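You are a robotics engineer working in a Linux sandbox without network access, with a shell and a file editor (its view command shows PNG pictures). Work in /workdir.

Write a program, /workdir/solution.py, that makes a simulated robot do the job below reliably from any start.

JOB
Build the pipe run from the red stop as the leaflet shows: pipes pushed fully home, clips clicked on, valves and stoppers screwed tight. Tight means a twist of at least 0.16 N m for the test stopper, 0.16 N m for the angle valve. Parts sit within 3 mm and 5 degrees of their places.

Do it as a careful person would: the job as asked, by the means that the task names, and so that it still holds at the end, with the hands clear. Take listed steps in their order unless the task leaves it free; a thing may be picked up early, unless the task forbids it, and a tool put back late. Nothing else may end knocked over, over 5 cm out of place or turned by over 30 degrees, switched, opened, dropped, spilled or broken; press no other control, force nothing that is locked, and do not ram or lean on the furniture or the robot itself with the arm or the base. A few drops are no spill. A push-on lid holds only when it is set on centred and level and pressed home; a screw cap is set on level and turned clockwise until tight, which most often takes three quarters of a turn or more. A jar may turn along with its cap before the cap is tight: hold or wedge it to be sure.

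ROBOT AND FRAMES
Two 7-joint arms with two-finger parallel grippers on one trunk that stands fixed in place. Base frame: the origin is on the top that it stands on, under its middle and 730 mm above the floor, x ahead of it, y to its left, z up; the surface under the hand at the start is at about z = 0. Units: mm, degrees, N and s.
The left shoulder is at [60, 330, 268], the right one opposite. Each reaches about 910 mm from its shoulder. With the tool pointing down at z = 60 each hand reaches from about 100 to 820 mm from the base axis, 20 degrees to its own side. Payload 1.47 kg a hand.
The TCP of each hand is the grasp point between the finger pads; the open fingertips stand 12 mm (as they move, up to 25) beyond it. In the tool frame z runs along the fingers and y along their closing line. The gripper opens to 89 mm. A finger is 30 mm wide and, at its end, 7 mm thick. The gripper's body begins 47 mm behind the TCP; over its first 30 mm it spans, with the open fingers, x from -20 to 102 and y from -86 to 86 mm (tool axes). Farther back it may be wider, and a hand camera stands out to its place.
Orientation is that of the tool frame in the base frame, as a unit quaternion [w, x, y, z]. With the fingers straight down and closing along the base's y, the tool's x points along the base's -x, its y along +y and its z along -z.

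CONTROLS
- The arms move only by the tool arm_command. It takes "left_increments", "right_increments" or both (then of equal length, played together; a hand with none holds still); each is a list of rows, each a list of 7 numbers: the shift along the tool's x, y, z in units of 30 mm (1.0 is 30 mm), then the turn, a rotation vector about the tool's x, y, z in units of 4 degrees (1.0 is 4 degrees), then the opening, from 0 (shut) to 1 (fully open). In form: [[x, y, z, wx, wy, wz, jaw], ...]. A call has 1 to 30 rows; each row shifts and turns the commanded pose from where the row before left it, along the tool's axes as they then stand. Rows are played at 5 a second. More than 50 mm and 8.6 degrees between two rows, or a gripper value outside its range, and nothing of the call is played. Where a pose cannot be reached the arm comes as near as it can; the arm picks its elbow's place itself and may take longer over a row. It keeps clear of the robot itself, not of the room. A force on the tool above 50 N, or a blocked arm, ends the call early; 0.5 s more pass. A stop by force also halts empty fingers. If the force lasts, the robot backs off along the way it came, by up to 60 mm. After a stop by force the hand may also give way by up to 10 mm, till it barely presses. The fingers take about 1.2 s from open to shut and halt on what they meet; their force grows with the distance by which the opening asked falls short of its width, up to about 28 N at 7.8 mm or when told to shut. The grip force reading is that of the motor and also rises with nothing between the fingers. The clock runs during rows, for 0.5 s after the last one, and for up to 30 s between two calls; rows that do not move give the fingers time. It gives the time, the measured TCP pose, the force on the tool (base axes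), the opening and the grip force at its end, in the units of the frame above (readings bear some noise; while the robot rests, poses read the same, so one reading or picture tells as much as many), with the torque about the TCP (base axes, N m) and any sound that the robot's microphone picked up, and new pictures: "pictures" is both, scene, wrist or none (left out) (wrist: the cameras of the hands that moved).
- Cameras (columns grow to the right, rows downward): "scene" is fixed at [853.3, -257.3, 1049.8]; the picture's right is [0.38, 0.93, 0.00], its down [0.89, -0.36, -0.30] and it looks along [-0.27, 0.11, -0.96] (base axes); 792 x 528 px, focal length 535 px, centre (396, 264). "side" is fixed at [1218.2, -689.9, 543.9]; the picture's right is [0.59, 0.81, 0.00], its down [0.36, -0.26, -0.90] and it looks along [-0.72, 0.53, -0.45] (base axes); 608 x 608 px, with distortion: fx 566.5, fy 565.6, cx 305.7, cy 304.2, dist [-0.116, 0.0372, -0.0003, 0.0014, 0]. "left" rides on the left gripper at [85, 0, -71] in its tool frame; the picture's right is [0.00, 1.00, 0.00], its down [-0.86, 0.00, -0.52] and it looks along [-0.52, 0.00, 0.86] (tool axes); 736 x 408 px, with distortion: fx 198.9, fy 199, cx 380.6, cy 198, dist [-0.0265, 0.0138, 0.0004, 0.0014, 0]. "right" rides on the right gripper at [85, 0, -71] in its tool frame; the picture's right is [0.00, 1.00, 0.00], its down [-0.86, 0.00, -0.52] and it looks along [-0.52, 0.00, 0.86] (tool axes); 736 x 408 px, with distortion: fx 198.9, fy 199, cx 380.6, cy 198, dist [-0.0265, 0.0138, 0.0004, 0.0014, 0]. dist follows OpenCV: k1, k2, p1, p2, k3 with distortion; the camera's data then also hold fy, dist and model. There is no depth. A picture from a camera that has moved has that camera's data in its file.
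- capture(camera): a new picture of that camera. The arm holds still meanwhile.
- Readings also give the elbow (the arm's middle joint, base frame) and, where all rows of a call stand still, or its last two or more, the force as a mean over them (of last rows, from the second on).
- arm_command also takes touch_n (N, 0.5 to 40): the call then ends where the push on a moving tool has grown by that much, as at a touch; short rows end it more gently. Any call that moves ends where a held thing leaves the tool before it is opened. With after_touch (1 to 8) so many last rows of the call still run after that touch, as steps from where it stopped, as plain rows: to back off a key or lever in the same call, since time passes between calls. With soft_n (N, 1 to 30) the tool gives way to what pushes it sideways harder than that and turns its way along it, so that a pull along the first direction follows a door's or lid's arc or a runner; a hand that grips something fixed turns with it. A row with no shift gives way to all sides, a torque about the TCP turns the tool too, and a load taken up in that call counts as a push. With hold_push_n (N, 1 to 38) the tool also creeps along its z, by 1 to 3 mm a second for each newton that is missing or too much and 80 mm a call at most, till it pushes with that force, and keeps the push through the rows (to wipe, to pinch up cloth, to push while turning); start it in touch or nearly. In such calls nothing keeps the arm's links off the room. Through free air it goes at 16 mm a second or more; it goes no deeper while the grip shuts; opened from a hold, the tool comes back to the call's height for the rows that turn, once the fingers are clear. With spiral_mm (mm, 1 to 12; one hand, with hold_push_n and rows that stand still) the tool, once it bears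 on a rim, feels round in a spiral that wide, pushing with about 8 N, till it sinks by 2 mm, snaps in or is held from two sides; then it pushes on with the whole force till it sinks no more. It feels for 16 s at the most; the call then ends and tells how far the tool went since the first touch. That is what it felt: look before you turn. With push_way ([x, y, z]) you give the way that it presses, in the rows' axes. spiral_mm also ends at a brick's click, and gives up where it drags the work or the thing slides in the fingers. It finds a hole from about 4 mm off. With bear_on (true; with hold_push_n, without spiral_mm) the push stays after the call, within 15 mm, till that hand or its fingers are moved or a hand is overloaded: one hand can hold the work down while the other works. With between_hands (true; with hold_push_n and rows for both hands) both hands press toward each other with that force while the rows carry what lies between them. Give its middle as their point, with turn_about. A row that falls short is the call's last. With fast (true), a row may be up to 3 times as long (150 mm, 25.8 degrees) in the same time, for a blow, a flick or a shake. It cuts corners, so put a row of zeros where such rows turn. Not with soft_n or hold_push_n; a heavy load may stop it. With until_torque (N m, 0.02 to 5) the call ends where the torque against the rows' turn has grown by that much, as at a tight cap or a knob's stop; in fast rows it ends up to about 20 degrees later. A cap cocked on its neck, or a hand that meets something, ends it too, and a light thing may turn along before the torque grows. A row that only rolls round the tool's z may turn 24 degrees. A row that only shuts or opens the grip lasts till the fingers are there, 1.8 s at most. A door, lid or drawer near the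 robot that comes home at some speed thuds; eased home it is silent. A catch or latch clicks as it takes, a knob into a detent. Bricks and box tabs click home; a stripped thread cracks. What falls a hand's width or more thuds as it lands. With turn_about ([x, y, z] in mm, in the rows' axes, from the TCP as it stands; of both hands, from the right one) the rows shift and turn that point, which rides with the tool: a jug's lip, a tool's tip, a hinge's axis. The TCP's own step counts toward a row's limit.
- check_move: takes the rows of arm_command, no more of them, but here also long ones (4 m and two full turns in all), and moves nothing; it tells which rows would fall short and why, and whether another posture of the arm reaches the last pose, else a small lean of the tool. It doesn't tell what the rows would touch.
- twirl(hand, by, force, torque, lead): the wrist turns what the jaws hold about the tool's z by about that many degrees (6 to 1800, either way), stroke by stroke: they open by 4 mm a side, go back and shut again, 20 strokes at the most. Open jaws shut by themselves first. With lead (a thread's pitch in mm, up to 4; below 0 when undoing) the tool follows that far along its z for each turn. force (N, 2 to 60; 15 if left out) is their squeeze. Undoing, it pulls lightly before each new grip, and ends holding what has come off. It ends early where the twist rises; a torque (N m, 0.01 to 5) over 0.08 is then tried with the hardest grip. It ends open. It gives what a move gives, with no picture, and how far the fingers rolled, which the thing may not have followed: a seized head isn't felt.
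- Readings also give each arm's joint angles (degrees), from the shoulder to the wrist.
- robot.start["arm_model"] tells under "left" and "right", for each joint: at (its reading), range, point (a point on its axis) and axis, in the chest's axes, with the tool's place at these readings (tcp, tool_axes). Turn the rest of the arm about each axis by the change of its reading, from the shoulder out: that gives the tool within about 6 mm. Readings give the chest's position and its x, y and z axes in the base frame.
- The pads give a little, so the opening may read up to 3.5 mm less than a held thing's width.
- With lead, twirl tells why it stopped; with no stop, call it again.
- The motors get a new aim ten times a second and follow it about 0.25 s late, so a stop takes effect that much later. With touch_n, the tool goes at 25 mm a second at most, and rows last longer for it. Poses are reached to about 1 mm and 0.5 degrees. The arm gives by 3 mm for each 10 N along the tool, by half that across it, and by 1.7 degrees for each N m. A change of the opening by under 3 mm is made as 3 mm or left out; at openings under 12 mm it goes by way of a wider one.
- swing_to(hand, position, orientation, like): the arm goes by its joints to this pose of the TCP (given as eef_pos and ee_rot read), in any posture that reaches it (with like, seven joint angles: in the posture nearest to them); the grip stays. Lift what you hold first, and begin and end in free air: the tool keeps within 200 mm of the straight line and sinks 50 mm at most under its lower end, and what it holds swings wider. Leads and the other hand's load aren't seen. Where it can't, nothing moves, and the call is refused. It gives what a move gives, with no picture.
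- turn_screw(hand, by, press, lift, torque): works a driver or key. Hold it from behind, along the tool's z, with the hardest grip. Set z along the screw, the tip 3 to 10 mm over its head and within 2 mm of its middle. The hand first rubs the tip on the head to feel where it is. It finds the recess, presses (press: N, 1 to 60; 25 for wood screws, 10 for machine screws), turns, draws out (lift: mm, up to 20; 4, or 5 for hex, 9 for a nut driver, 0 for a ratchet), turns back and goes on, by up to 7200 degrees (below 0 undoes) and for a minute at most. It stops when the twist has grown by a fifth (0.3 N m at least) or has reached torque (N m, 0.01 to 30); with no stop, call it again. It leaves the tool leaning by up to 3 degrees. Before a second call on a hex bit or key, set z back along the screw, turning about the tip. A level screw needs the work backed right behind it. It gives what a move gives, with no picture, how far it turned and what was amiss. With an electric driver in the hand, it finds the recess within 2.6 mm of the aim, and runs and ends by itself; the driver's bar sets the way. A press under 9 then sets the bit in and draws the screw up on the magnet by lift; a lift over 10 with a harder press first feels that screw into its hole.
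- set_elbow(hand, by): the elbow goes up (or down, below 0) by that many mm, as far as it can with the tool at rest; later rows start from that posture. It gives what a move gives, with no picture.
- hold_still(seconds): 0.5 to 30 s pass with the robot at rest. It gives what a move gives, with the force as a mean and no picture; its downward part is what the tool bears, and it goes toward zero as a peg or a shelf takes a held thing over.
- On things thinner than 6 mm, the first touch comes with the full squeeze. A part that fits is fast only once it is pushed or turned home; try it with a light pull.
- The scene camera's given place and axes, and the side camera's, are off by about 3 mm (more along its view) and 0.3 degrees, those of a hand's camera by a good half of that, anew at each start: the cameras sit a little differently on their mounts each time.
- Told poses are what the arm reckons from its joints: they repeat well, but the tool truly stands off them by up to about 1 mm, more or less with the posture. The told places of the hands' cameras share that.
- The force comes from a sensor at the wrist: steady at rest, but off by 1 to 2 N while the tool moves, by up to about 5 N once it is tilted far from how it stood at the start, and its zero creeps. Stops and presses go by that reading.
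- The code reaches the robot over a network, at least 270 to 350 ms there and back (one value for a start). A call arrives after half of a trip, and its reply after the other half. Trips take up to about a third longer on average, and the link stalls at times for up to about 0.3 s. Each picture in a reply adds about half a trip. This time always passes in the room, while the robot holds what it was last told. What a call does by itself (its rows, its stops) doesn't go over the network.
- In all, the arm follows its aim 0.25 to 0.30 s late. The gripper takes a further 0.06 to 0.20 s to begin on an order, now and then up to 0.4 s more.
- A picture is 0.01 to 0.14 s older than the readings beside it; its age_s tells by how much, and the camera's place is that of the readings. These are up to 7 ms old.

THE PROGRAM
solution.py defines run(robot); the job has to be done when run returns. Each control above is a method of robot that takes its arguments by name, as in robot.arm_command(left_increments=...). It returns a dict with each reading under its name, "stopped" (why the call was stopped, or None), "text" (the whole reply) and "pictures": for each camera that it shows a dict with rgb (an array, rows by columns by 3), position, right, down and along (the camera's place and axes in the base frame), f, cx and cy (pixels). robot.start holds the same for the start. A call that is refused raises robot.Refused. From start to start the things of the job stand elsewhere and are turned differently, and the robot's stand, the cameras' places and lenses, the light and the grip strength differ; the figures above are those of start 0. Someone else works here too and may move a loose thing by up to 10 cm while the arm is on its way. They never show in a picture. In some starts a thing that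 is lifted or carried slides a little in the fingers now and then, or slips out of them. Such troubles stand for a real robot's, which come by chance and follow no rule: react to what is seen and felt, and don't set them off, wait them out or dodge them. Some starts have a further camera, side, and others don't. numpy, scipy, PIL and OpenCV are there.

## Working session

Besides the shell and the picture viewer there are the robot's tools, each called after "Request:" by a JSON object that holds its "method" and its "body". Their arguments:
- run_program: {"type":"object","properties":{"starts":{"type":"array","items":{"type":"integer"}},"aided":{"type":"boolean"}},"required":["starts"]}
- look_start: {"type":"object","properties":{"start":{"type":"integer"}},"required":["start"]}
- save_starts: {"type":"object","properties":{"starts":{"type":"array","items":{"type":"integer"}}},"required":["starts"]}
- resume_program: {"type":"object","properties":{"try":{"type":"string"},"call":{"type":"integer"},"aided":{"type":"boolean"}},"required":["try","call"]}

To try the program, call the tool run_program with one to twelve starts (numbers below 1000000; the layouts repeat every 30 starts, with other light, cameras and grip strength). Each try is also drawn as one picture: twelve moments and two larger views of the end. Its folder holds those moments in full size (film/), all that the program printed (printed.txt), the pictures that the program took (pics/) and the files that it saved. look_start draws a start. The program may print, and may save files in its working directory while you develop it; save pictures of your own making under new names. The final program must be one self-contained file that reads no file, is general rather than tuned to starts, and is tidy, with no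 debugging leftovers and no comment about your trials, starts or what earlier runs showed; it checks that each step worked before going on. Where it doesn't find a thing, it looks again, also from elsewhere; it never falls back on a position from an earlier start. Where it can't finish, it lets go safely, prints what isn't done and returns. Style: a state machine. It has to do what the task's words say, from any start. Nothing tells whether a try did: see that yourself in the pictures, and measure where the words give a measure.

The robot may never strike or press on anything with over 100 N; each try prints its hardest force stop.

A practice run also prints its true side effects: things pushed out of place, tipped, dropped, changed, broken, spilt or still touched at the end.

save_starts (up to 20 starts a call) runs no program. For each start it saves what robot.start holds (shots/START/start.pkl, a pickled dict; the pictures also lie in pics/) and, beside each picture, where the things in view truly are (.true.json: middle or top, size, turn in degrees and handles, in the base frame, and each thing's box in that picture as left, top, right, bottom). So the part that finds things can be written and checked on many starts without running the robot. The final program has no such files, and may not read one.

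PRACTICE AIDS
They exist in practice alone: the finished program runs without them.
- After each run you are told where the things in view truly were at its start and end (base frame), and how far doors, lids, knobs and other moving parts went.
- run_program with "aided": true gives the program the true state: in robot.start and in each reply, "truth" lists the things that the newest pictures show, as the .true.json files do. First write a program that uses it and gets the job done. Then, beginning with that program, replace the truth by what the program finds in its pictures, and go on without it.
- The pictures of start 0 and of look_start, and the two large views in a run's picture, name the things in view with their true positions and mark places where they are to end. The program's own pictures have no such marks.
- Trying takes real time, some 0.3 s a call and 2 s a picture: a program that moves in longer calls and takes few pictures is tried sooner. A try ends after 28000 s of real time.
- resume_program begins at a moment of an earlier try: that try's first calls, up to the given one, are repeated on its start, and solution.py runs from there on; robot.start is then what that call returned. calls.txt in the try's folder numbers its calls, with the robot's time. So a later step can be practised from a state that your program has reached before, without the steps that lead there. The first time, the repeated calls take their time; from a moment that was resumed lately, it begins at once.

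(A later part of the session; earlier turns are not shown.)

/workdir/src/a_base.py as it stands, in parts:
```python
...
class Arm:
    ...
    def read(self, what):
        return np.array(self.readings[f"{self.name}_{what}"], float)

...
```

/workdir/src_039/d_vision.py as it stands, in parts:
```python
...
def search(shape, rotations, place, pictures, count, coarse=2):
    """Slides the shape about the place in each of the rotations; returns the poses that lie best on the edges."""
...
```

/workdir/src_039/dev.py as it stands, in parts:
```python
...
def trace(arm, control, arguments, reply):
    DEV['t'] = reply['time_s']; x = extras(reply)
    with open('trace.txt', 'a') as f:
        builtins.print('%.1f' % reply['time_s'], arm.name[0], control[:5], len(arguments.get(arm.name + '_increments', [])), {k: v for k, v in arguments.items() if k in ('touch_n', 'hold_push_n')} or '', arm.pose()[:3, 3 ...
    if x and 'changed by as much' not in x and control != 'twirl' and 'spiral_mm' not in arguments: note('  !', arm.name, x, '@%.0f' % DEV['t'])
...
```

```bash
cd /workdir; awk '$1>240 && $1<412' runs/040_start124/trace.txt | cut -c1-170 | sed 's/ J \[.*//' | awk 'NR%1==0' | head -130
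```

```text
240.9 l arm_c 2  [ 559.2 -141.    96. ] F [-0.3 -0.4 -0.2] M [ 0.21 -0.05 -0.01] gap 14.9
242.5 l arm_c 3  [ 514.3 -131.6   99.6] F [ 0.   0.  -0.2] M [ 0.16 -0.01  0.01] gap 14.9
243.9 l arm_c 3  [ 464.5 -114.2   99.6] F [-0.5 -0.2 -0.4] M [ 0.17 -0.06  0.01] gap 14.9
245.3 l arm_c 2  [ 464.5 -114.1   99.4] F [-0.4  0.  -0.4] M [ 0.14 -0.06  0.01] gap 14.9
247.3 l arm_c 1  [ 464.7 -113.2   99.1] F [ 0.2 -0.1 -0.3] M [ 0.15 -0.04  0.01] gap 14.9
250.3 l arm_c 10 {'touch_n': 3.5} [ 464.9 -114.1   66.7] F [0.5 0.1 0. ] M [ 0.13  0.01 -0.01] gap 14.9
252.4 l arm_c 6 {'touch_n': 3.5} [ 464.8 -114.    59. ] F [0.5 0.  0.2] M [ 0.16  0.01 -0.01] gap 14.9
253.7 l arm_c 2  [ 464.8 -114.    59. ] F [0.5 0.1 0.2] M [ 0.14  0.02 -0.01] gap 14.9
255.1 l arm_c 2  [ 464.7 -113.3   57.6] F [0.2 0.2 0.2] M [ 0.14 -0.03  0.01] gap 14.9
256.5 l arm_c 2  [ 464.9 -113.9   57. ] F [ 0.5 -0.3  0. ] M [ 0.19  0.   -0.01] gap 14.9
257.8 l arm_c 2  [ 465.1 -113.9   57.2] F [ 0.4 -0.3  0. ] M [ 0.18 -0.01  0.  ] gap 14.9
259.1 l arm_c 2  [ 464.9 -113.9   56.2] F [ 0.4 -0.1  0.7] M [0.12 0.   0.  ] gap 14.9
260.4 l arm_c 2  [ 465.2 -114.3   56.3] F [ 0.5 -0.6  2.8] M [ 0.06 -0.01  0.01] gap 14.9
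261.7 l arm_c 2  [ 465.2 -114.3   56.2] F [ 0.6 -0.8  3.1] M [0.06 0.   0.01] gap 14.9
263.1 l arm_c 2  [ 465.1 -114.    56.3] F [0.1 0.2 1.5] M [ 0.12  0.   -0.01] gap 14.9
265.5 r arm_c 1  [ 330.  -539.8  329.8] F [0.1 0.  0. ] M [-0.03  0.05 -0.01] gap 0.0
267.6 r swing 0  [ 422.  -377.4  219.8] F [0.  0.  0.2] M [-0.02  0.02  0.  ] gap 0.0
269.4 r swing 0  [ 465.1 -279.8   98.7] F [ 0.2 -0.1  0.3] M [-0.01  0.03  0.03] gap 0.0
270.8 r arm_c 2  [ 465.2 -279.7   99. ] F [ 0.2 -0.2  0.3] M [0.   0.04 0.03] gap 0.0
272.7 r arm_c 5  [ 465.5 -219.1   98.5] F [-0.4  0.1 -0.1] M [ 0.   -0.01 -0.01] gap 0.0
274.2 r arm_c 3 {'touch_n': 3.5} [ 465.2 -219.3   91.9] F [-0.3  0.4 -0.2] M [-0.03  0.01  0.  ] gap 0.0
276.9 r arm_c 10 {'touch_n': 3.5} [ 465.3 -219.9   82.4] F [0.  0.4 0.3] M [-0.01  0.01  0.01] gap 0.0
278.3 r arm_c 2  [ 465.3 -219.9   82.4] F [-1.1  0.3  2.7] M [0.01 0.   0.  ] gap 0.0
279.6 r arm_c 2  [ 465.3 -220.    82.3] F [-0.9  0.2  6.6] M [0.07 0.06 0.02] gap 0.0
280.9 r arm_c 2  [ 465.3 -220.    82.3] F [-1.9  0.   9.3] M [0.1  0.08 0.04] gap 0.0
282.2 r arm_c 2  [ 465.4 -220.    82.3] F [-4.  -0.2 14.2] M [0.16 0.14 0.  ] gap 0.0
283.5 r arm_c 2  [ 465.4 -220.    82.3] F [-3.  -0.3 15.6] M [0.21 0.15 0.  ] gap 0.0
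284.9 r arm_c 2  [ 465.4 -219.9   82.3] F [-2.5 -0.2 19.2] M [ 0.2   0.21 -0.01] gap 0.0
286.4 r arm_c 2  [ 465.4 -220.    82.3] F [-0.6  1.4 20.2] M [ 0.25  0.22 -0.02] gap 0.0
287.7 r arm_c 2  [ 465.4 -220.    82.2] F [-3.2 -0.5 25.5] M [0.31 0.29 0.02] gap 0.0
289.0 r arm_c 2  [ 465.4 -220.    82.2] F [-2.2 -0.6 26.9] M [0.3  0.2  0.12] gap 0.0
290.3 r arm_c 2  [ 465.4 -220.1   82.1] F [-1.5  1.1 30.6] M [0.38 0.23 0.03] gap 0.0
291.8 l arm_c 2  [ 464.2 -114.1   56.9] F [0.6 0.  0.2] M [ 0.15  0.02 -0.01] gap 14.9
293.1 l arm_c 2  [ 465.3 -114.3   55.9] F [0.8 0.1 0. ] M [ 0.13  0.05 -0.01] gap 14.9
294.5 l arm_c 2  [ 464.2 -114.    56.4] F [ 0.7  0.2 -0.2] M [ 0.1   0.04 -0.01] gap 14.9
295.9 l arm_c 2  [ 465.2 -114.    56.1] F [ 0.9  0.1 -0.3] M [ 0.11  0.07 -0.03] gap 14.9
297.2 l arm_c 2  [ 464.9 -115.4   56.5] F [ 0.6  0.1 -0.3] M [ 0.13  0.03 -0.02] gap 14.9
298.5 l arm_c 2  [ 464.7 -117.4   55.9] F [ 0.6  0.  -0.2] M [ 0.13  0.02 -0.02] gap 14.9
299.7 l arm_c 2  [ 464.8 -118.6   55.8] F [ 0.6  0.1 -0.4] M [ 0.12  0.01 -0.01] gap 14.9
301.1 l arm_c 2  [ 465.4 -120.2   56.2] F [ 1.   1.  -1.1] M [ 0.14 -0.01  0.02] gap 14.9
302.4 l arm_c 2  [ 465.5 -120.2   56.1] F [-0.3  5.   1.8] M [ 0.19  0.03 -0.03] gap 14.9
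303.7 l arm_c 2  [ 465.8 -120.3   56.1] F [-0.1  6.   0.6] M [ 0.16  0.   -0.04] gap 14.9
305.0 l arm_c 2  [ 465.6 -120.4   56.1] F [0.  8.4 1.4] M [ 0.23  0.   -0.04] gap 14.9
306.4 l arm_c 2  [ 465.5 -120.6   56.1] F [0.2 9.9 2.2] M [ 0.27  0.03 -0.03] gap 14.9
307.8 l arm_c 2  [ 465.8 -121.1   56.1] F [-0.5 11.5  2.7] M [ 0.29  0.04 -0.06] gap 14.9
309.1 l arm_c 2  [ 465.7 -121.8   56.2] F [ 0.7 12.3  1.4] M [ 0.44 -0.02  0.03] gap 14.9
310.5 l arm_c 2  [ 465.9 -121.9   56.2] F [-0.2 14.7  2.4] M [ 0.43  0.01 -0.02] gap 14.9
311.9 l arm_c 2  [ 465.8 -122.    56. ] F [ 0.4 16.   1.6] M [ 0.43  0.04 -0.06] gap 14.9
313.2 l arm_c 2  [ 465.9 -122.4   55.6] F [ 0.4 16.7  1.2] M [ 0.44  0.05 -0.07] gap 14.9
314.5 l arm_c 2  [ 465.8 -123.2   55.2] F [ 1.4 17.3  0.5] M [0.5  0.   0.04] gap 14.9
315.9 l arm_c 2  [ 465.9 -123.7   55.1] F [ 0.5 18.5 -0.2] M [0.56 0.03 0.01] gap 14.9
317.2 l arm_c 2  [ 465.6 -125.    54.6] F [ 1.7 18.1 -1.2] M [0.52 0.   0.04] gap 14.9
318.6 l arm_c 2  [ 465.8 -126.2   54.1] F [ 1.7 18.7 -1.9] M [0.53 0.   0.08] gap 14.9
320.0 l arm_c 2  [ 465.7 -127.6   53.3] F [ 2.8 17.6 -3.2] M [ 0.53 -0.04  0.11] gap 14.9
321.3 l arm_c 2  [ 465.7 -131.7   55.9] F [ 2.3 15.2 -1.2] M [ 0.46 -0.02  0.04] gap 14.9
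322.6 l arm_c 2  [ 466.  -132.8   56.6] F [ 1.4 16.2  0.5] M [0.44 0.   0.  ] gap 14.9
323.9 l arm_c 2  [ 465.4 -134.    56.4] F [ 1.1 17.9  1. ] M [ 0.43 -0.06  0.01] gap 14.9
325.2 l arm_c 2  [ 465.3 -134.5   56.4] F [ 0.7 19.2  1.8] M [ 0.44 -0.04  0.  ] gap 14.9
326.6 l arm_c 2  [ 465.5 -135.6   56. ] F [ 1.  19.4  1.4] M [ 0.46 -0.01  0.01] gap 14.9
327.9 l arm_c 2  [ 465.6 -136.1   56.2] F [ 1.2 19.5  0.5] M [0.51 0.01 0.01] gap 14.9
329.3 l arm_c 2  [ 466.  -137.5   56.1] F [ 1.1 19.7  0.2] M [0.54 0.   0.01] gap 14.9
330.6 l arm_c 2  [ 465.8 -139.3   55.9] F [ 0.9 20.   0.4] M [ 0.54 -0.03  0.02] gap 14.9
331.9 l arm_c 2  [ 465.9 -140.3   55.7] F [ 0.9 20.4  0.6] M [ 0.52 -0.03 -0.01] gap 14.9
333.2 l arm_c 2  [ 465.8 -140.6   55.6] F [ 1.3 21.3  0.9] M [ 0.54 -0.05  0.03] gap 14.9
334.6 l arm_c 2  [ 465.5 -142.    55.5] F [-0.2 24.1  0.7] M [ 0.52  0.   -0.07] gap 14.9
336.2 l arm_c 4  [ 465.2 -142.5   55.2] F [ 5.4 11.5 -4.4] M [ 0.52 -0.05  0.15] gap 14.9
337.8 l arm_c 3  [ 465.2 -142.4   55.1] F [ 5.   7.8 -4.1] M [ 0.47 -0.07  0.2 ] gap 14.9
339.1 l arm_c 2  [ 465.2 -142.4   55. ] F [ 6.2  4.2 -5.5] M [ 0.42 -0.07  0.24] gap 14.9
340.4 l arm_c 2  [ 465.5 -141.9   54.6] F [ 2.4  4.3 -2.1] M [ 0.32 -0.07  0.14] gap 14.9
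341.9 l arm_c 2  [ 465.6 -141.9   54.6] F [ 2.8  2.6 -2.6] M [ 0.31 -0.03  0.14] gap 14.9
343.2 l arm_c 2  [ 465.7 -141.9   54.5] F [ 0.3  4.5 -0.3] M [ 0.26 -0.03  0.07] gap 14.9
344.5 l arm_c 2  [ 465.8 -141.9   54.4] F [ 1.1  2.1 -2.2] M [ 0.29 -0.02  0.1 ] gap 14.9
345.9 l arm_c 2  [ 465.8 -141.9   54.4] F [ 1.3  2.3 -2.3] M [0.28 0.   0.08] gap 14.9
347.7 r arm_c 4  [ 465.2 -222.3   82.6] F [ 5.5 -1.  11.2] M [ 0.1  -0.02 -0.02] gap 0.0
349.2 r arm_c 3  [ 465.  -222.2   82.6] F [ 3.9 -1.   7.5] M [ 0.06 -0.08 -0.06] gap 0.0
350.5 r arm_c 2  [ 464.1 -221.6   82.6] F [ 1.9 -1.1  4.4] M [ 0.05 -0.09 -0.06] gap 0.0
351.8 r arm_c 2  [ 463.9 -221.6   82.7] F [ 0.9 -0.1  3. ] M [ 0.07 -0.06 -0.04] gap 0.0
353.1 r arm_c 2  [ 462.9 -221.4   82.7] F [ 1.  -0.1  2.1] M [ 0.08 -0.03 -0.01] gap 0.0
354.5 r arm_c 2  [ 462.9 -221.4   82.7] F [ 0.9 -0.1  2.3] M [ 0.08 -0.04 -0.01] gap 0.0
355.8 r arm_c 2  [ 462.8 -221.5   82.8] F [-0.5 -0.2  0.9] M [0.02 0.   0.  ] gap 0.0
357.4 r arm_c 3  [ 462.5 -221.3  102.7] F [-0.3  0.1 -0.2] M [0.02 0.01 0.  ] gap 0.0
358.9 r arm_c 3  [ 462.4 -281.7  102.8] F [-0.4  0.1 -0.3] M [0.03 0.   0.  ] gap 0.0
360.3 r arm_c 2  [ 462.9 -281.1  123.5] F [-0.3  0.  -0.4] M [0.06 0.   0.  ] gap 0.0
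362.6 r arm_c 1  [ 463.  -281.1  123.2] F [-0.4  0.  -0.3] M [ 0.04 -0.01 -0.01] gap 88.8
364.6 r swing 0  [ 418.3 -385.5  230.2] F [-0.5  0.  -0.1] M [ 0.   -0.01 -0.02] gap 88.8
366.6 r swing 0  [ 330.2 -540.2  330.4] F [-0.2  0.4 -0.4] M [-0.05  0.03 -0.01] gap 88.8
367.9 r arm_c 2  [ 330.3 -540.2  330.4] F [-0.4  0.4 -0.5] M [-0.06  0.01 -0.01] gap 88.8
369.6 l arm_c 1  [ 465.4 -142.2   54.8] F [ 0.4 -0.2  0.2] M [ 0.17 -0.01  0.  ] gap 28.8
371.4 l arm_c 3  [ 466.1 -143.1   99.1] F [ 0.9 -0.2  0.3] M [ 0.16  0.07 -0.03] gap 28.8
373.5 l arm_c 1  [ 465.8 -143.1   99.3] F [ 1.  -0.4 -0.1] M [ 0.18  0.08 -0.03] gap 88.3
377.0 l swing 0  [ 362.5 -116.5   87.9] F [0.4 0.3 0. ] M [ 0.11 -0.01  0.  ] gap 88.3
378.3 l arm_c 2  [ 362.8 -116.4   87.7] F [0.3 0.4 0.1] M [ 0.09 -0.02 -0.01] gap 88.3
380.2 l swing 0  [ 448.4 -107.3   87.9] F [ 0.  -0.2 -0.4] M [ 0.08 -0.02 -0.01] gap 88.3
381.6 l arm_c 2  [ 447.9 -107.3   88.1] F [-0.1 -0.2 -0.2] M [ 0.09 -0.04 -0.01] gap 88.3
383.5 l swing 0  [467.5 -23.7  88.5] F [0.1 0.2 0.2] M [ 0.09 -0.03 -0.01] gap 88.3
384.8 l arm_c 2  [467.6 -23.7  88.4] F [-0.1  0.1  0.2] M [ 0.1  -0.06 -0.01] gap 88.3
389.5 l arm_c 1  [467.6 -23.7  88.4] F [ 0.   0.  -0.1] M [ 0.09 -0.06 -0.01] gap 0.0
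390.7 l arm_c 1  [467.  -23.3  92.7] F [ 0.5  0.2 -0.1] M [ 0.07  0.02 -0.02] gap 0.0
392.7 l swing 0  [ 466.7 -132.1   94.8] F [ 0.3  0.  -0.3] M [ 0.1   0.   -0.02] gap 0.0
394.0 l arm_c 2  [ 465.9 -131.8   95. ] F [ 0.5 -0.1  0.1] M [ 0.11  0.01 -0.01] gap 0.0
395.3 l arm_c 2  [ 465.9 -131.8   95. ] F [0.1 0.  0. ] M [ 0.11  0.05 -0.01] gap 0.0
397.3 l arm_c 5 {'touch_n': 3.5} [ 465.9 -131.8   76.9] F [-0.1  0.   0.2] M [0.1 0.  0. ] gap 0.0
399.9 l arm_c 8 {'touch_n': 3.5} [ 465.8 -132.    67.2] F [0.  0.4 0.1] M [ 0.05  0.01 -0.01] gap 0.0
401.3 l arm_c 1 {'touch_n': 3.5} [ 466.  -131.8   66.4] F [-0.4  0.5  0.6] M [ 0.07 -0.01 -0.01] gap 0.0
402.7 l arm_c 2  [ 466.6 -131.8   95.4] F [-0.5  0.  -0.3] M [ 0.13 -0.05 -0.01] gap 0.0
405.0 l arm_c 1  [ 466.5 -131.8   95.6] F [-0.4 -0.1 -0.2] M [ 0.13 -0.04 -0.01] gap 88.3
407.7 l swing 0  [546.9 258.4 274.5] F [-0.6  0.4  0.1] M [ 0.06 -0.08  0.  ] gap 88.3
410.3 l swing 0  [330.5 540.1 330. ] F [-0.1  0.1  0.1] M [ 0.1   0.   -0.01] gap 88.3
```

```bash
cd /workdir; for r in runs/040_start110; do grep -n -A60 "^SET_DOWN pipe 1" $r/log.txt | cut -c1-190 | grep -v "parts " | head -70; done
```

```text
36:SET_DOWN pipe 1 @173/198
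37-  landed 0.9 [-0.3 -0.1  2.4] [ 0.3 -0.2]
38-DRIVE pipe 1 @191/217
39-  holding [ 465.6 -220.4   81.8] [-1.6  0.2 31.2]
40-  pushed to [-3.2 -0.6 -0. ] [-0.2 24.9  2.3] (0, 0)
41-  relaxed [-3.2 -0.7 -0.8] [ 0.7  2.9 -0.6] [-2.5 -2.  31.7]
42-VERIFY pipe 1 @294/438
43-  measure elbow [-189.7    0.4   15.8] #19 at [ 464. -205.   39.] err [-0.8  1.1  0.4] tilt 0/0
44-  verify plain 1.21 [ 5.1 -0.1  4.4] [ 0.1 -5.6 -0.5] #19 at [ 465. -146.   41.] err [-1.2  0.1  1. ] tilt 6/6
45-DRIVE pipe 1 @306/451
46-SETBACK the fingertips did not land where they should @322/465
47-RECOVER pipe 1 @322/465
48-SURVEY pipe 1 @332/473
50-SECURE pipe 1 @332/475
51-FIND pipe 1 @332/475
52-  recognise copper pipe plain 1.05 ev 384  #22 at [ 465. -145.   42.] err [-0.7  0.8  1.6] tilt 24/6
53-PLAN pipe 1 @348/489
54-  hop pipe left cost 5.5 final True width 15 lean 25 -> 30 [-20.   0.  20.] to [ 465. -151.   37.]
55-PICK pipe 1 @348/489
56-  hover plain 0.53 [-0.2 -0.4 -0. ] leeway 6.0 #23 at [ 465. -146.   42.] err [-0.8  0.4  1.6] tilt 5/6
57-  gap 15.1 [-0.4  0.2  0.2] 27.9
58-CARRY pipe 1 @374/509
59-  in hand firm plain 0.40 ev 10 [-0.2  0.1 -0.1] [-0.1  0.5 -0.2] #24 at [ 465. -130.   80.] err [-1.2  0.8  1.9] tilt 1/2
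60-  in hand slid plain 0.68 ev 26 [0.3 0.1 0.9] [0.1 3.9 0.2] #24 at [ 465. -130.   78.] err [-1.3  1.   0.2] tilt 4/2
61-  target moved [-0.8 -0.  -0.8]
62:SET_DOWN pipe 1 @379/516
63-  landed 2.8 [-0.4  0.   2.7] [-0.2  0.1]
64-DRIVE pipe 1 @391/532
65-SETBACK the fingertips did not land where they should @407/555
66-RECOVER pipe 1 @407/555
67-CARRY pipe 1 @424/578
68-  in hand firm plain 0.41 ev 10 [ 0.  -0.1  0.1] [0.  0.8 0. ] #25 at [ 466. -145.   98.] err [-0.9  0.8  1.3] tilt 7/7
69-  in hand slid plain 0.67 ev 25 [ 0.1 -0.1  1.3] [0.1 3.6 0.1] #25 at [ 466. -145.   97.] err [-1.1  0.8 -0.3] tilt 9/7
70-  target moved [-0.1  0.3 -0.1]
71:SET_DOWN pipe 1 @430/585
72-  landed 3.1 [-1.2 -0.6  1.6] [-0.6  0.4]
73-FIND pipe 1 @450/607
74-  recognise copper pipe plain 1.16 ev 412 tumbled #28 at [ 465. -144.   38.] err [-1.   0.3  0.3] tilt 176/3
75-PLAN pipe 1 @463/623
76-DRIVE pipe 1 @463/623
77-  pressed -7.6 [ 2.4  5.6 16. ] snaps 0
78-  holding [ 464.8 -222.9   82.2] [-2.1  0.2 29.2]
79-  pushed from behind [-13.4  -1.7  -1.3] [ 0.7 40.4  0.3]
80-VERIFY pipe 1 @623/849
81-  measure elbow [-189.4    0.2   16.2] #31 at [ 464. -205.   39.] err [-0.5  0.6  0.3] tilt 0/0
82-  verify plain 1.21 [-0.8  2.2  1.6] [ 0.4 -2.   2.4] #31 at [ 463. -152.   38.] err [-1.4 -0.3  0.7] tilt 2/2
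83-FIND tee 1 @634/861
84-  recognise brass elbow plain 0.94 ev 849  #34 at [395.  97.  35.] err [-1.1  0.8  0.3] tilt 1/0
85-FIND tee 1 @650/877
86-  recognise brass tee plain 0.92 ev 855  #37 at [418. 370.  35.] err [-1.3  0.2  0.4] tilt 0/0
87-PLAN tee 1 @663/889
88-  hop tee left cost 3.1 final True width 27 lean 0 -> 0 [ 0.  0. 60.] to [463. -93.  15.]
89-PICK tee 1 @663/889
90-  hover plain 0.81 [ 0.5  0.1 -0.1] leeway 6.0 #38 at [418. 370.  35.] err [-0.8  0.3  0.3] tilt 0/0
91-  gap 26.8 [0.4 0.3 0.3] 27.7
92-CARRY tee 1 @680/903
93-  in hand firm plain 0.83 ev 150 [ 0.2 -0.   0.3] [-0.   0.2  0.1] #39 at [464. -71.  93.] err [-0.3  0.2 -0.1] tilt 0/0
94-  in hand slid plain 0.84 ev 150 [ 0.  -0.   0.5] [-0.1  0.3  0.1] #39 at [464. -71.  93.] err [-0.4  0.2 -0.3] tilt 0/0
95-  target moved [2.  0.6 1. ]
96-SET_DOWN tee 1 @692/921
97-  landed 0.5 [-0.1  0.1  1.9] [ 0.1 -0.2]
98-DRIVE tee 1 @702/932
99-  pushed to [18.1 -0.1  0.1] [0.  4.6 1.8] (0, 0)
100-  relaxed [18.3  0.4  0.5] [ 0.   0.9 -0.3] [-0.5  0.1  0.1]
101-  pushed to [17.7  0.9 -0.2] [-0.8  5.4  2.6] (1.5, 0)
102-  relaxed [17.9  1.3  0.9] [ 0.5  1.1 -0.2] [-0.7 -0.2 -0.2]
103-  pushed to [17.8 -0.4  0.1] [-1.9  4.7  4.4] (-1.5, 0)
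104-  relaxed [18.   0.4  0.4] [-0.1  0.9 -0.2] [-0.4 -0.1  0.2]
105-  pushed to [17.7 -0.4  1.9] [-0.4  4.6  0.5] (0, 2.5)
106-  relaxed [18.1  0.6  2.6] [0.7 0.9 0. ] [-0.6 -0.4  0.1]
```

```bash
cd /workdir; for r in runs/039_* runs/040_*; do awk -v r=$r '/^[A-Z_]+ /{st=$0} /pushed to/ && st ~ /pipe/ {p=$0} /pushed from behind/ && st ~ /pipe/ {print r, st, $0} /verify plain/ && st ~ /pipe/ {print r, substr(st,8,7), p, substr($0,1,60); p=""}' $r/log.txt; done | sed 's/runs\///; s/  */ /g' | cut -c1-170
```

```text
039_start101 pipe 1 pushed to [-7.7 -0.8 -2.1] [-0.2 25.9 -1.5] (0, 0) verify plain 1.33 [-0.3 0. 0.1] [ 0. 0.6 -1. ] #22 at
039_start101 pipe 2 pushed to [-1.2 -0.9 -0.1] [ 0.3 25. 2.4] (0, 0) verify plain 1.31 [-1. -0.9 0. ] [ 0.3 0.5 -1. ] #38 at
039_start101 pipe 3 pushed to [-1.7 -0.8 0. ] [ 0.8 25.2 1.7] (0, 0) verify plain 1.27 [-0.3 -0.9 0.2] [ 0.1 0.6 -1. ] #57 at
039_start102 pipe 1 pushed to [-1.6 -1. -0.1] [-1. 25.8 2.9] (0, 0) verify plain 1.27 [ 0.1 0. -0.2] [ 1.3 0.6 -0.6] #26 at
039_start102 pipe 2 pushed to [-1.7 -0.5 -0.2] [ 0.3 24.1 1.4] (0, 0) verify plain 1.31 [-0.3 -1. 0.2] [ 0.2 0.6 -0.9] #49 at
039_start102 pipe 3 pushed to [-1. 0. -0.1] [-0.9 24.4 2. ] (0, 0) verify plain 1.24 [-0.4 -1. -0.3] [-0.4 0.2 -0.6] #71 at
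039_start104 pipe 1 pushed to [-9.4 -0.8 -3. ] [-1.2 24. -1. ] (0, 0) verify plain 1.32 [-0.2 0.2 2. ] [ 0. -1.7 -0.6] #25 at
039_start104 pipe 2 pushed to [-1.7 -1. -0.5] [ 0. 25.8 2.4] (0, 0) verify plain 1.21 [-0.1 -0.4 -0.1] [ 0.2 0.6 -0.6] #41 at
039_start104 pipe 3 pushed to [ 0.1 -0.8 -0.2] [ 0.6 24.7 1.7] (0, 0) verify plain 1.20 [-0.9 -0.3 0.2] [-0.4 -0.2 -0.7] #60 at
039_start105 pipe 1 pushed to [-8.2 -0.5 -3.1] [-0.3 24.8 -2.8] (0, 0) verify plain 1.28 [-0.1 0. -0.1] [ 1.5 0.4 -0.8] #22 at
039_start105 pipe 2 pushed to [-1.9 -0.5 -0.3] [ 0.2 25.8 1.6] (0, 0) verify plain 1.26 [-0.3 0.1 0.2] [-0.1 0.7 -0.7] #38 at
039_start105 pipe 3 pushed to [-1.4 -0.5 -0.3] [-0.5 25.1 2.4] (0, 0) verify plain 1.33 [-0.2 -0.4 -0.2] [-1. 0.4 -0.9] #54 at
039_start106 pipe 1 pushed to [-5.3 -0.5 -2. ] [-0.9 24.1 -0.8] (0, 0) verify plain 1.35 [-0.1 -0. 0.1] [ 0.6 0.5 -0.9] #25 at
039_start106 pipe 2 pushed to [-0.1 -0.9 -0.6] [-0.4 26.2 2.1] (0, 0) verify plain 1.37 [-0.4 -0.5 0.1] [ 0.3 0.6 -0.8] #48 at
039_start106 pipe 3 pushed to [-0.9 -0.1 -0.6] [-1.1 24.4 1.9] (0, 0) verify plain 1.34 [-0.4 0. -0.1] [-0.8 0.4 -0.8] #74 at
039_start107 pipe 1 pushed to [-9.9 -0.9 -3.4] [-0.9 25.2 -1.9] (0, 0) verify plain 1.41 [-0.2 0.6 0.2] [ 0.3 0.8 -0.2] #25 at
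039_start107 pipe 2 pushed to [-0.3 -2.3 -0. ] [ 1.9 24.3 3.1] (0, 0) verify plain 1.41 [-0.5 0.2 0.2] [ 0. 0.3 -0.7] #41 at
039_start107 pipe 3 pushed to [-0.1 -0.6 -0.3] [ 1. 24.6 1.1] (0, 0) verify plain 1.41 [-0.3 0.1 0.5] [-0.1 0.4 -0.3] #60 at
039_start108 pipe 1 pushed to [-5.2 -0.7 -1.7] [ 0.4 24.6 -0.3] (0, 0) verify plain 1.30 [-0.5 -0. -0. ] [ 0.2 0.3 -0.9] #19 at
039_start108 pipe 2 pushed to [-2.7 -1. -0.1] [ 1. 24.6 1.2] (0, 0) verify plain 1.29 [-0.6 -0.8 -0.1] [-0.1 0.2 -0.7] #35 at
039_start108 pipe 3 pushed to [-2.5 -0.7 0.2] [-1. 24. 2.9] (0, 0) verify plain 1.23 [-0.4 -0. 0.5] [-0.6 0.5 -0.4] #54 at
039_start110 pipe 1 pushed to [-7.2 -0.7 -0.8] [ 0.4 25.5 1.7] (0, 0) verify plain 1.15 [ 0.9 -0.3 2.3] [-0.1 -2.9 -0.7] #19 at
039_start110 pipe 2 pushed to [-2.7 -0.5 0.8] [ 0. 24.6 3.1] (0, 0) verify plain 1.10 [-0.4 0.5 0.3] [ 0.3 0.8 -0.2] #41 at
039_start111 pipe 1 pushed to [-8. -0.9 -1.5] [ 0.1 24.1 0.8] (0, 0) verify plain 1.39 [ 0.3 -0.5 2. ] [ 0.7 -1.7 -0.8] #22 at
039_start111 pipe 2 pushed to [-1.4 -0.9 -0. ] [ 0.9 25.8 1.9] (0, 0) verify plain 1.33 [-0. -0.3 -0.3] [-0.7 0.3 -1. ] #38 at
039_start111 pipe 3 pushed to [-2.2 -0.4 -0.6] [-0.6 26.9 1.4] (0, 0) verify plain 1.27 [-0.3 -0.5 0. ] [-0.4 0.3 -1. ] #54 at
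039_start113 pipe 1 pushed to [-6.5 -1. -2.3] [-0.1 25.7 0. ] (0, 0) verify plain 1.25 [-0.1 -0.7 0.2] [-0.1 0.8 -1.1] #25 at
039_start113 pipe 2 pushed to [-1.8 -0.2 0.3] [ 0.1 25.3 2.5] (0, 0) verify plain 1.18 [-0.2 0.4 0.4] [-0.8 0.9 -0.3] #41 at
039_start113 pipe 3 pushed to [-0.5 -0.5 -0.1] [ 0.3 25.7 2. ] (0, 0) verify plain 1.21 [-0.2 -1. 0.1] [-0. 0.5 -1.3] #71 at
039_start115 pipe 1 pushed to [-6.3 -0.6 -2.4] [ 0.2 24.3 -1.7] (0, 0) verify plain 1.44 [ 0.1 -0.9 0.1] [ 0.4 0.5 -1.3] #19 at
039_start115 pipe 2 pushed to [-2.5 0. -0.3] [-1.2 24.1 2.3] (0, 0) verify plain 1.40 [0.2 0.2 0.1] [-0.2 0.7 -0.6] #35 at [4
039_start115 pipe 3 pushed to [-1.3 -0.3 0.4] [ 1.4 24.4 1.7] (0, 0) verify plain 1.33 [-0.3 -0.5 -0. ] [ 0.7 0.4 -0.8] #51 at
039_start117 pipe 1 pushed to [-9.2 -0.8 -3.4] [-0.4 25.3 -2.1] (0, 0) verify plain 1.47 [-0.3 0.1 0.8] [ 0. 0.2 -1. ] #22 at
039_start117 pipe 2 pushed to [-1.4 -0.5 -0.3] [-1.3 24.2 2. ] (0, 0) verify plain 1.34 [-0.5 -0.1 0.3] [ 0.1 0.5 -0.7] #38 at
039_start117 pipe 3 pushed to [-0.9 -0.8 0.1] [-0.5 24.1 3.1] (0, 0) verify plain 1.35 [-0.5 -1.2 0.1] [-1.2 0.4 -0.9] #57 at
040_start104 pipe 1 pushed to [-7.7 -0.5 -2.4] [-0.3 24.8 -1.1] (0, 0) verify plain 1.30 [-0.2 -0.4 0.3] [ 0.2 0.6 -0.7] #27 at
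040_start104 pipe 2 pushed to [-4. -0.8 -1.8] [ 0.8 24.3 -0.8] (0, 0) verify plain 1.14 [-0.4 -0.9 0.4] [ 0.2 -0.3 -0.9] #46 at
040_start104 pipe 3 pushed to [-0.2 -0.8 -0.1] [ 0.6 24.4 2. ] (0, 0) verify plain 1.15 [-0.1 -1.1 0. ] [-0.8 0.5 -1.1] #69 at
040_start110 pipe 1 pushed to [-3.2 -0.6 -0. ] [-0.2 24.9 2.3] (0, 0) verify plain 1.21 [ 5.1 -0.1 4.4] [ 0.1 -5.6 -0.5] #19 at
040_start110 DRIVE pipe 1 @463/623 pushed from behind [-13.4 -1.7 -1.3] [ 0.7 40.4 0.3]
040_start110 pipe 1 verify plain 1.21 [-0.8 2.2 1.6] [ 0.4 -2. 2.4] #31 at
040_start110 pipe 2 pushed to [-3.2 -0. 0.3] [-1.4 26.8 2.7] (0, 0) verify plain 1.12 [-0.5 0.1 0.2] [ 0.2 0.3 -0.4] #53 at
040_start110 pipe 3 pushed to [-2.9 -0.2 -0.2] [ 0.4 24.6 0.2] (0, 0) verify plain 1.10 [-0.7 0.2 -0. ] [-0.4 0.4 -0.8] #77 at
040_start114 pipe 1 pushed to [-8.9 -1. -3. ] [ 0.8 25. -1.3] (0, 0) verify plain 1.31 [ 0.1 -0.7 0.2] [-0.2 0.9 -0.8] #22 at
040_start114 pipe 2 pushed to [-0.7 -0.6 -0.3] [ 0. 24. 1.4] (0, 0) verify plain 1.28 [ 0. -0.5 0. ] [ 0. 0.6 -1. ] #38 at
040_start114 pipe 3 pushed to [ 0.2 -0.4 -0.4] [-2. 24.8 1.9] (0, 0) verify plain 1.21 [-0.1 -0.2 0.4] [-1.1 1.4 -0.5] #57 at
040_start118 pipe 1 pushed to [-11.2 -0.7 -3.2] [ 2.5 21.1 -5.3] (0, 0) verify plain 1.31 [0.1 0.1 1.6] [-0. -1.5 -0.7] #25 at [ 
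040_start118 pipe 2 pushed to [-2. -0.5 -0.2] [-0.4 25.7 1.9] (0, 0) verify plain 1.20 [-0.5 0.3 0.1] [ 0.1 0.5 -0.3] #41 at
040_start118 pipe 3 pushed to [-2.1 -0.7 0.2] [ 0.5 24.2 2.2] (0, 0) verify plain 1.17 [-0.3 -0.5 -0. ] [-0.4 0.4 -0.5] #60 at
040_start119 pipe 1 pushed to [-7.8 -1.1 -1.3] [ 0. 24.3 0.1] (0, 0) verify plain 1.38 [-0.2 0. 1.8] [ 0. -1.7 -1.2] #29 at
040_start119 pipe 2 pushed to [-1.1 -0.8 -0.2] [ 0.2 24.6 2.6] (0, 0) verify plain 1.30 [-0.3 -0.1 0.3] [ 0.3 0.6 -0.7] #45 at
040_start119 pipe 3 pushed to [-1.2 -0.3 -0.5] [ 2.2 25.8 1.4] (1.5, 0) verify plain 1.24 [-0.2 -0.3 0.5] [-0.6 0.6 -1.5] #67 at
040_start121 pipe 1 pushed to [-9.8 -1.2 -3.3] [ 2.5 22. -3.4] (0, 0) verify plain 1.38 [-0.5 0.2 0.6] [ 0.7 0.4 -1. ] #22 at
040_start121 pipe 2 pushed to [-2.1 -1.1 0.2] [-0.8 26.1 3.5] (0, 0) verify plain 1.36 [-0.5 -0.8 0.3] [-0.1 0.7 -1.1] #38 at
040_start121 pipe 3 pushed to [-2.3 -0.1 0.4] [-0.2 25.2 1.1] (0, 0) verify plain 1.22 [-0. -1.1 0.1] [ 0.2 0.6 -0.6] #54 at
040_start124 pipe 1 pushed to [-6.9 -0.8 -1. ] [-0.2 24.1 0.7] (0, 0) verify plain 1.28 [ 3.4 -0.1 3.1] [ 1.2 -3.9 -1.1] #31 at
040_start125 pipe 1 pushed to [-10. -0.8 -3.1] [ 1.3 19.5 -3.2] (0, 0) verify plain 1.41 [-0.8 -0.3 1.1] [ 0.1 -0.6 0.2] #19 at
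040_start125 pipe 2 pushed to [-8. -0.7 -1.2] [ 1.9 24.2 -0.7] (0, 0) verify plain 1.27 [-0.6 0.6 0.7] [0.2 0.4 0.1] #35 at [4
040_start125 pipe 3 pushed to [-0.7 -0.8 -0.1] [-0.3 25. 2.2] (0, 0) verify plain 1.34 [-0.5 -1.1 0. ] [-0.1 0.4 -0.8] #54 at
040_start126 pipe 1 pushed to [-7.4 -1.2 -2.5] [ 1.2 24.1 -2.1] (0, 0) verify plain 1.31 [-0.3 -0.4 0.2] [ 0.7 0.7 -1.1] #25 at
040_start126 pipe 2 pushed to [-1.4 -0.4 -0.2] [-0.7 25.4 2.8] (0, 0) verify plain 1.32 [-0.5 -0.7 0.1] [ 0.7 0.3 -1. ] #41 at
040_start126 pipe 3 pushed to [-0.7 -0.9 -0.3] [-0.6 24.8 3.5] (0, 0) verify plain 1.26 [-0.1 -0.3 -0.2] [-1.1 0.6 -1.2] #60 at
040_start127 pipe 1 pushed to [-9.9 -0.9 -4. ] [ 1.4 20.9 -4.6] (0, 0) verify plain 1.36 [-0.3 -0.7 0.8] [-0.2 0.7 -0.9] #25 at
040_start127 pipe 2 pushed to [-1.1 -0.6 -0.2] [-0.4 25. 2. ] (0, 0) verify plain 1.36 [ 0. -0.5 0.4] [-0.1 0.7 -0.9] #41 at
040_start127 pipe 3 pushed to [ 0.1 -0.2 -0.1] [-0.6 25.1 2.7] (0, 0) verify plain 1.33 [-0.5 -0.2 0.3] [ 1.2 0.6 -0.9] #57 at
040_start128 pipe 1 pushed to [-8.2 -0.8 -3.4] [-1.6 24.5 -1. ] (0, 0) verify plain 1.50 [-0.1 0.1 1.1] [ 0.6 -0.2 -0.9] #28 at
040_start128 pipe 2 pushed to [-1.7 -0.8 -0.1] [-1.3 25.4 3.5] (0, 0) verify plain 1.31 [-0.1 -0.1 0.2] [-0. 0.8 -0.6] #47 at
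040_start128 pipe 3 pushed to [-1.6 -0.1 0. ] [-0.4 24. 2.4] (0, 0) verify plain 1.29 [-0.3 0.1 0.1] [-0.8 0.4 -0.6] #63 at
040_start129 pipe 1 pushed to [-8.2 -0.8 -3.7] [-1.8 24.8 -2.2] (0, 0) verify plain 1.32 [-0.3 -0. 0.2] [ 1.4 0.8 -0.9] #25 at
040_start129 pipe 2 pushed to [-1.7 -0.6 -0.2] [ 0. 24.1 2.1] (0, 0) verify plain 1.37 [-0.4 0.5 0.4] [ 0.2 0.5 -0.4] #41 at
040_start129 pipe 3 pushed to [-1.8 0.1 -0.1] [-1.9 24.8 3.1] (0, 0) verify plain 1.32 [-0.4 -0.1 -0.2] [-0.3 0.3 -1.1] #59 at
```

```bash
cd /workdir; grep -n -E "hop pipe|^DRIVE pipe|^VERIFY pipe|holding|relaxed" runs/040_start127/log.txt | cut -c1-170 | head -20; python3 - <<'E'
import re
L=open('/workdir/runs/040_start127/log.txt').read().splitlines()
d=[int(re.search(r'@(\d+)',l).group(1)) for l in L if l.startswith(('DRIVE pipe','VERIFY pipe'))]
print(d)
T=open('/workdir/runs/040_start127/trace.txt').read().splitlines()
for a,b in zip(d[0:4:2],d[1:4:2]):
    print('--')
    for l in T:
        try: t=float(l.split()[0])
        except: continue
        if a+25<t<b-25: print(l.split(' J [')[0])
E
```

```text
25:  relaxed [ 0.4  0.2 -0.2] [-0.4  0.   1.3] [ 0.   0.1 -0.3]
33:  hop pipe left cost 4.8 final True width 15 lean 15 -> 15 [ 6.  0. 23.] to [465. -99.  37.]
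43:DRIVE pipe 1 @218/247
44:  holding [ 465.3 -170.6   82.3] [-3.  -0.3 29.8]
46:  relaxed [-9.7 -0.9 -4. ] [ 0.6  2.9 -1.2] [-2.5 -2.8 30. ]
47:VERIFY pipe 1 @325/465
66:  relaxed [-0.3  0.4  0.1] [0.4 1.  1.7] [-0.5  0.  -0.4]
72:  hop pipe left cost 4.5 final True width 15 lean 15 -> 15 [-13.   0.  21.] to [465.  18.  37.]
82:DRIVE pipe 2 @496/643
83:  holding [466.7 -53.4  82.5] [-1.5 -0.5 28.7]
85:  relaxed [-0.7 -0.9 -0.3] [ 0.8  0.9 -0.3] [-2.1 -2.6 29.4]
86:VERIFY pipe 2 @602/854
104:  relaxed [ 0.1  0.5 -0.2] [0.3 0.9 0.5] [ 0.  -0.2 -0.1]
110:  hop pipe left cost 4.3 final True width 15 lean 15 -> 15 [-13.   0.  21.] to [466. 136.  37.]
120:DRIVE pipe 3 @762/1033
121:  holding [465.4  64.8  82.4] [-1.5 -1.9 31.1]
123:  relaxed [ 0.4 -0.6 -0.2] [ 0.7  0.5 -0.1] [-2.  -3.6 31.8]
124:VERIFY pipe 3 @870/1276
143:  relaxed [-0.2 -0.1 -0. ] [ 0.7 -0.5  1.7] [-0.2  0.  -0.3]
[218, 325, 496, 602, 762, 870]
--
244.0 r arm_c 2  [ 465.3 -170.6   82.3] F [-2.   0.9 25.5] M [0.33 0.15 0.09] gap 0.0
245.2 r arm_c 2  [ 465.3 -170.6   82.3] F [-3.  -0.3 29.8] M [0.35 0.18 0.07] gap 0.0
246.6 l arm_c 2  [465.1 -73.7  59.6] F [ 0.   0.3 -0.2] M [-0.06  0.02  0.  ] gap 14.9
247.8 l arm_c 2  [465.6 -75.1  59.1] F [0.3 0.3 0.7] M [-0.07  0.01  0.01] gap 14.9
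249.2 l arm_c 2  [465.1 -76.6  59.1] F [0.1 0.3 0.1] M [-0.07  0.03  0.  ] gap 14.9
250.4 l arm_c 2  [465.3 -77.4  59.4] F [0.7 1.3 0.1] M [-0.06  0.03  0.02] gap 14.9
251.7 l arm_c 2  [465.5 -77.8  59.1] F [0.1 3.3 1. ] M [-0.03  0.03  0.  ] gap 14.9
253.0 l arm_c 2  [465.4 -77.9  59.1] F [-0.6  6.4  2.3] M [ 0.08  0.04 -0.02] gap 14.9
254.4 l arm_c 2  [465.5 -78.1  59. ] F [-1.5  9.2  3.6] M [ 0.14  0.08 -0.09] gap 14.9
255.6 l arm_c 2  [465.6 -78.2  59. ] F [-0.2  8.9  1.8] M [0.2  0.06 0.02] gap 14.9
256.9 l arm_c 2  [465.5 -78.3  59. ] F [-0.8 10.9  1.2] M [ 0.21  0.06 -0.03] gap 14.9
258.2 l arm_c 2  [465.7 -78.9  58.9] F [-0.6 13.   1.8] M [ 0.28  0.07 -0.01] gap 14.9
259.5 l arm_c 2  [465.7 -83.5  59.6] F [ 1.8  7.6 -0.3] M [0.11 0.01 0.07] gap 14.9
260.8 l arm_c 2  [465.9 -83.8  59.7] F [ 0.7  9.1 -0.4] M [0.17 0.   0.03] gap 14.9
262.1 l arm_c 2  [465.8 -85.6  59.8] F [0.2 9.8 1. ] M [0.11 0.   0.01] gap 14.9
263.4 l arm_c 2  [465.6 -86.8  59.8] F [ 0.9 10.   0.8] M [0.11 0.01 0.04] gap 14.9
264.7 l arm_c 2  [465.7 -88.7  59.3] F [1.  9.8 0.6] M [0.12 0.04 0.02] gap 14.9
265.9 l arm_c 2  [465.7 -89.4  59.4] F [0.9 9.8 0.7] M [0.13 0.03 0.03] gap 14.9
267.2 l arm_c 2  [466.  -91.   59.1] F [ 0.7 10.2  1.4] M [0.16 0.03 0.03] gap 14.9
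268.5 l arm_c 2  [466.  -92.6  59.2] F [1.3 8.9 1.1] M [0.18 0.05 0.03] gap 14.9
269.9 l arm_c 2  [466.  -92.9  59.2] F [ 0.5 10.3  1.7] M [0.17 0.03 0.03] gap 14.9
271.2 l arm_c 2  [465.8 -94.6  59.2] F [0.7 9.9 0.5] M [0.18 0.02 0.04] gap 14.9
272.5 l arm_c 2  [465.8 -94.8  59.1] F [ 0.1 13.5  1.4] M [ 0.24  0.09 -0.01] gap 14.9
273.7 l arm_c 2  [466.1 -95.1  59. ] F [ 0.5 14.2  1.3] M [0.31 0.09 0.06] gap 14.9
275.0 l arm_c 2  [466.2 -95.3  58.9] F [-0.6 16.9  2.8] M [0.35 0.07 0.04] gap 14.9
276.3 l arm_c 2  [466.2 -95.6  58.7] F [-1.1 18.4  1.8] M [0.37 0.09 0.08] gap 14.9
277.6 l arm_c 2  [466.1 -96.4  58.4] F [ 1.5 18.4 -0.7] M [ 0.35  0.04 -0.03] gap 14.9
278.9 l arm_c 2  [466.2 -97.3  57.9] F [ 1.5 18.2 -0.8] M [ 0.36  0.03 -0.03] gap 14.9
280.1 l arm_c 2  [466.3 -98.1  57.4] F [ 1.  19.5 -1.3] M [0.41 0.03 0.03] gap 14.9
281.4 l arm_c 2  [466.2 -98.8  57.3] F [ 1.5 19.4 -2.7] M [0.39 0.01 0.02] gap 14.9
282.8 l arm_c 2  [466.  -99.7  56.8] F [ 2.6 19.6 -3.4] M [0.38 0.   0.04] gap 14.9
284.0 l arm_c 2  [ 466.4 -101.7   56.2] F [ 1.7 19.8 -3. ] M [0.38 0.02 0.03] gap 14.9
285.3 l arm_c 2  [ 466.3 -102.2   55.8] F [ 2.6 19.8 -4. ] M [0.4  0.   0.05] gap 14.9
286.6 l arm_c 2  [ 466.1 -103.5   55.5] F [ 1.4 20.9 -4.6] M [0.4  0.02 0.02] gap 14.9
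288.0 l arm_c 3  [ 465.9 -103.6   55.8] F [ 4.8 11.1 -6.9] M [ 0.31 -0.06  0.18] gap 14.9
289.6 l arm_c 3  [ 466.  -103.5   55.7] F [ 4.   8.2 -5.3] M [ 0.29 -0.04  0.22] gap 14.9
290.9 l arm_c 2  [ 466.1 -103.5   55.6] F [ 2.2  7.5 -3.6] M [0.23 0.01 0.22] gap 14.9
292.2 l arm_c 2  [ 466.1 -103.4   55.6] F [ 1.9  5.2 -2.1] M [0.33 0.1  0.22] gap 14.9
293.5 l arm_c 2  [ 466.1 -103.4   55.5] F [ 1.   4.6 -1.4] M [0.21 0.08 0.24] gap 14.9
294.8 l arm_c 2  [ 466.1 -103.3   55.6] F [ 2.1  2.2 -2.5] M [0.19 0.08 0.27] gap 14.9
296.1 l arm_c 2  [ 466.1 -103.3   55.6] F [ 0.5  2.9 -1.2] M [0.17 0.11 0.29] gap 14.9
297.4 l arm_c 2  [ 466.1 -103.3   55.5] F [ 0.6  2.9 -1.2] M [0.17 0.11 0.29] gap 14.9
299.2 r arm_c 4  [ 464.9 -172.3   82.8] F [ 5.6  0.3 11.3] M [0.12 0.01 0.05] gap 0.0
--
522.3 r arm_c 2  [466.6 -53.6  82.5] F [-1.4 -0.3 20.9] M [0.17 0.28 0.11] gap 0.0
523.5 r arm_c 2  [466.7 -53.6  82.4] F [-4.  -1.5 25. ] M [0.2  0.16 0.05] gap 0.0
524.8 r arm_c 2  [466.7 -53.6  82.4] F [-3.2 -0.5 26.1] M [0.26 0.18 0.03] gap 0.0
526.0 r arm_c 2  [466.7 -53.4  82.5] F [-1.5 -0.5 28.7] M [0.3  0.22 0.16] gap 0.0
527.4 l arm_c 2  [466.5  51.2  57.9] F [0.1 0.2 0.1] M [-0.09  0.02  0.01] gap 14.9
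528.6 l arm_c 2  [466.1  50.2  58.2] F [ 0.1  0.1 -0.2] M [-0.08  0.03  0.01] gap 14.9
529.9 l arm_c 2  [466.   48.9  57.9] F [0.5 0.6 1.5] M [-0.15  0.03  0.01] gap 14.9
531.2 l arm_c 2  [465.6  47.5  57.8] F [0.4 0.7 0.3] M [-0.08  0.05  0.02] gap 14.9
532.5 l arm_c 2  [466.2  47.1  58. ] F [-0.3  3.3  0.9] M [-0.05  0.06 -0.02] gap 14.9
533.8 l arm_c 2  [466.1  47.   57.9] F [-0.2  6.5  1.3] M [-0.03  0.07 -0.05] gap 14.9
535.2 l arm_c 2  [466.   45.4  57.7] F [0.3 5.7 1.3] M [-0.01  0.05  0.01] gap 14.9
536.5 l arm_c 2  [466.2  44.7  57.9] F [-0.1  6.6  2. ] M [ 0.03  0.02 -0.01] gap 14.9
537.8 l arm_c 2  [466.5  43.9  57.6] F [0.1 7.7 1.9] M [0.   0.   0.01] gap 14.9
539.1 l arm_c 2  [466.5  43.2  57.8] F [0.6 8.6 0.8] M [0.07 0.02 0.04] gap 14.9
540.3 l arm_c 2  [466.5  42.5  58.3] F [1.5 9.3 0.7] M [0.07 0.   0.08] gap 14.9
541.7 l arm_c 2  [466.4  41.6  57.9] F [-0.1 10.6  2.7] M [0.01 0.03 0.  ] gap 14.9
543.0 l arm_c 2  [466.3  40.2  58.1] F [ 0.7 10.7  1.3] M [0.09 0.   0.03] gap 14.9
544.3 l arm_c 2  [466.3  38.2  58.1] F [ 1.1 10.8  0.8] M [0.09 0.03 0.05] gap 14.9
545.6 l arm_c 2  [466.1  37.4  57.7] F [ 0.8 10.9  0.9] M [0.16 0.01 0.04] gap 14.9
546.9 l arm_c 2  [466.7  35.7  57.8] F [ 0.4 11.1  1.3] M [0.13 0.03 0.02] gap 14.9
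548.1 l arm_c 2  [466.2  33.6  57.9] F [ 0.8 10.6  0.7] M [ 0.1  -0.01  0.04] gap 14.9
549.4 l arm_c 2  [466.5  32.3  58. ] F [1.3 9.9 0.2] M [0.14 0.02 0.04] gap 14.9
550.7 l arm_c 2  [466.3  31.5  58.2] F [ 0.7 11.   0.9] M [0.12 0.03 0.04] gap 14.9
552.0 l arm_c 2  [466.4  31.5  57.9] F [-0.8 14.7  2.2] M [ 0.17  0.03 -0.02] gap 14.9
553.3 l arm_c 2  [466.3  31.4  57.9] F [-0.3 15.7  2.6] M [ 0.2   0.07 -0.02] gap 14.9
554.6 l arm_c 2  [466.1  31.2  58. ] F [-0.3 17.3  1.6] M [ 0.22  0.1  -0.02] gap 14.9
555.9 l arm_c 2  [466.4  31.   58. ] F [-1.2 19.6  2.5] M [0.27 0.09 0.04] gap 14.9
557.1 l arm_c 2  [466.4  30.8  58. ] F [ 0.3 21.3  2.5] M [0.29 0.06 0.04] gap 14.9
558.5 l arm_c 2  [466.4  30.5  58. ] F [ 0.4 22.8  1.3] M [0.31 0.03 0.01] gap 14.9
559.8 l arm_c 2  [466.4  30.4  57.8] F [-0.4 25.   2. ] M [ 0.47  0.05 -0.02] gap 14.9
561.5 l arm_c 4  [466.2  30.4  57.8] F [ 2.3 14.6 -1.5] M [ 0.46 -0.02  0.11] gap 14.9
563.0 l arm_c 3  [466.1  30.5  57.8] F [ 3.3  9.1 -3.3] M [ 0.34 -0.03  0.18] gap 14.9
564.3 l arm_c 2  [466.2  30.5  57.8] F [ 2.7  6.6 -2.3] M [ 0.26 -0.02  0.19] gap 14.9
565.6 l arm_c 2  [466.3  30.6  57.8] F [ 1.8  3.9 -1.1] M [ 0.23 -0.01  0.19] gap 14.9
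566.8 l arm_c 2  [466.4  30.7  57.8] F [ 1.1  3.1 -1. ] M [ 0.21 -0.01  0.15] gap 14.9
568.1 l arm_c 2  [466.4  30.7  57.8] F [ 2.5  1.3 -2.5] M [0.18 0.01 0.17] gap 14.9
569.4 l arm_c 2  [466.6  30.8  57.8] F [0.2 3.5 0.5] M [0.08 0.03 0.04] gap 14.9
570.6 l arm_c 2  [466.7  30.8  57.7] F [ 0.8  0.9 -0.3] M [0.09 0.04 0.13] gap 14.9
572.5 r arm_c 4  [466.1 -54.5  82.7] F [ 5.6  2.5 14.3] M [0.19 0.08 0.1 ] gap 0.0
574.0 r arm_c 3  [465.8 -54.2  82.9] F [4.3 1.8 8.7] M [0.1  0.01 0.05] gap 0.0
575.2 r arm_c 2  [465.4 -54.4  83. ] F [2.6 1.4 6.1] M [ 0.05 -0.04  0.06] gap 0.0
576.5 r arm_c 2  [464.7 -54.7  83. ] F [1.4 1.2 3.6] M [0.   0.03 0.09] gap 0.0
```

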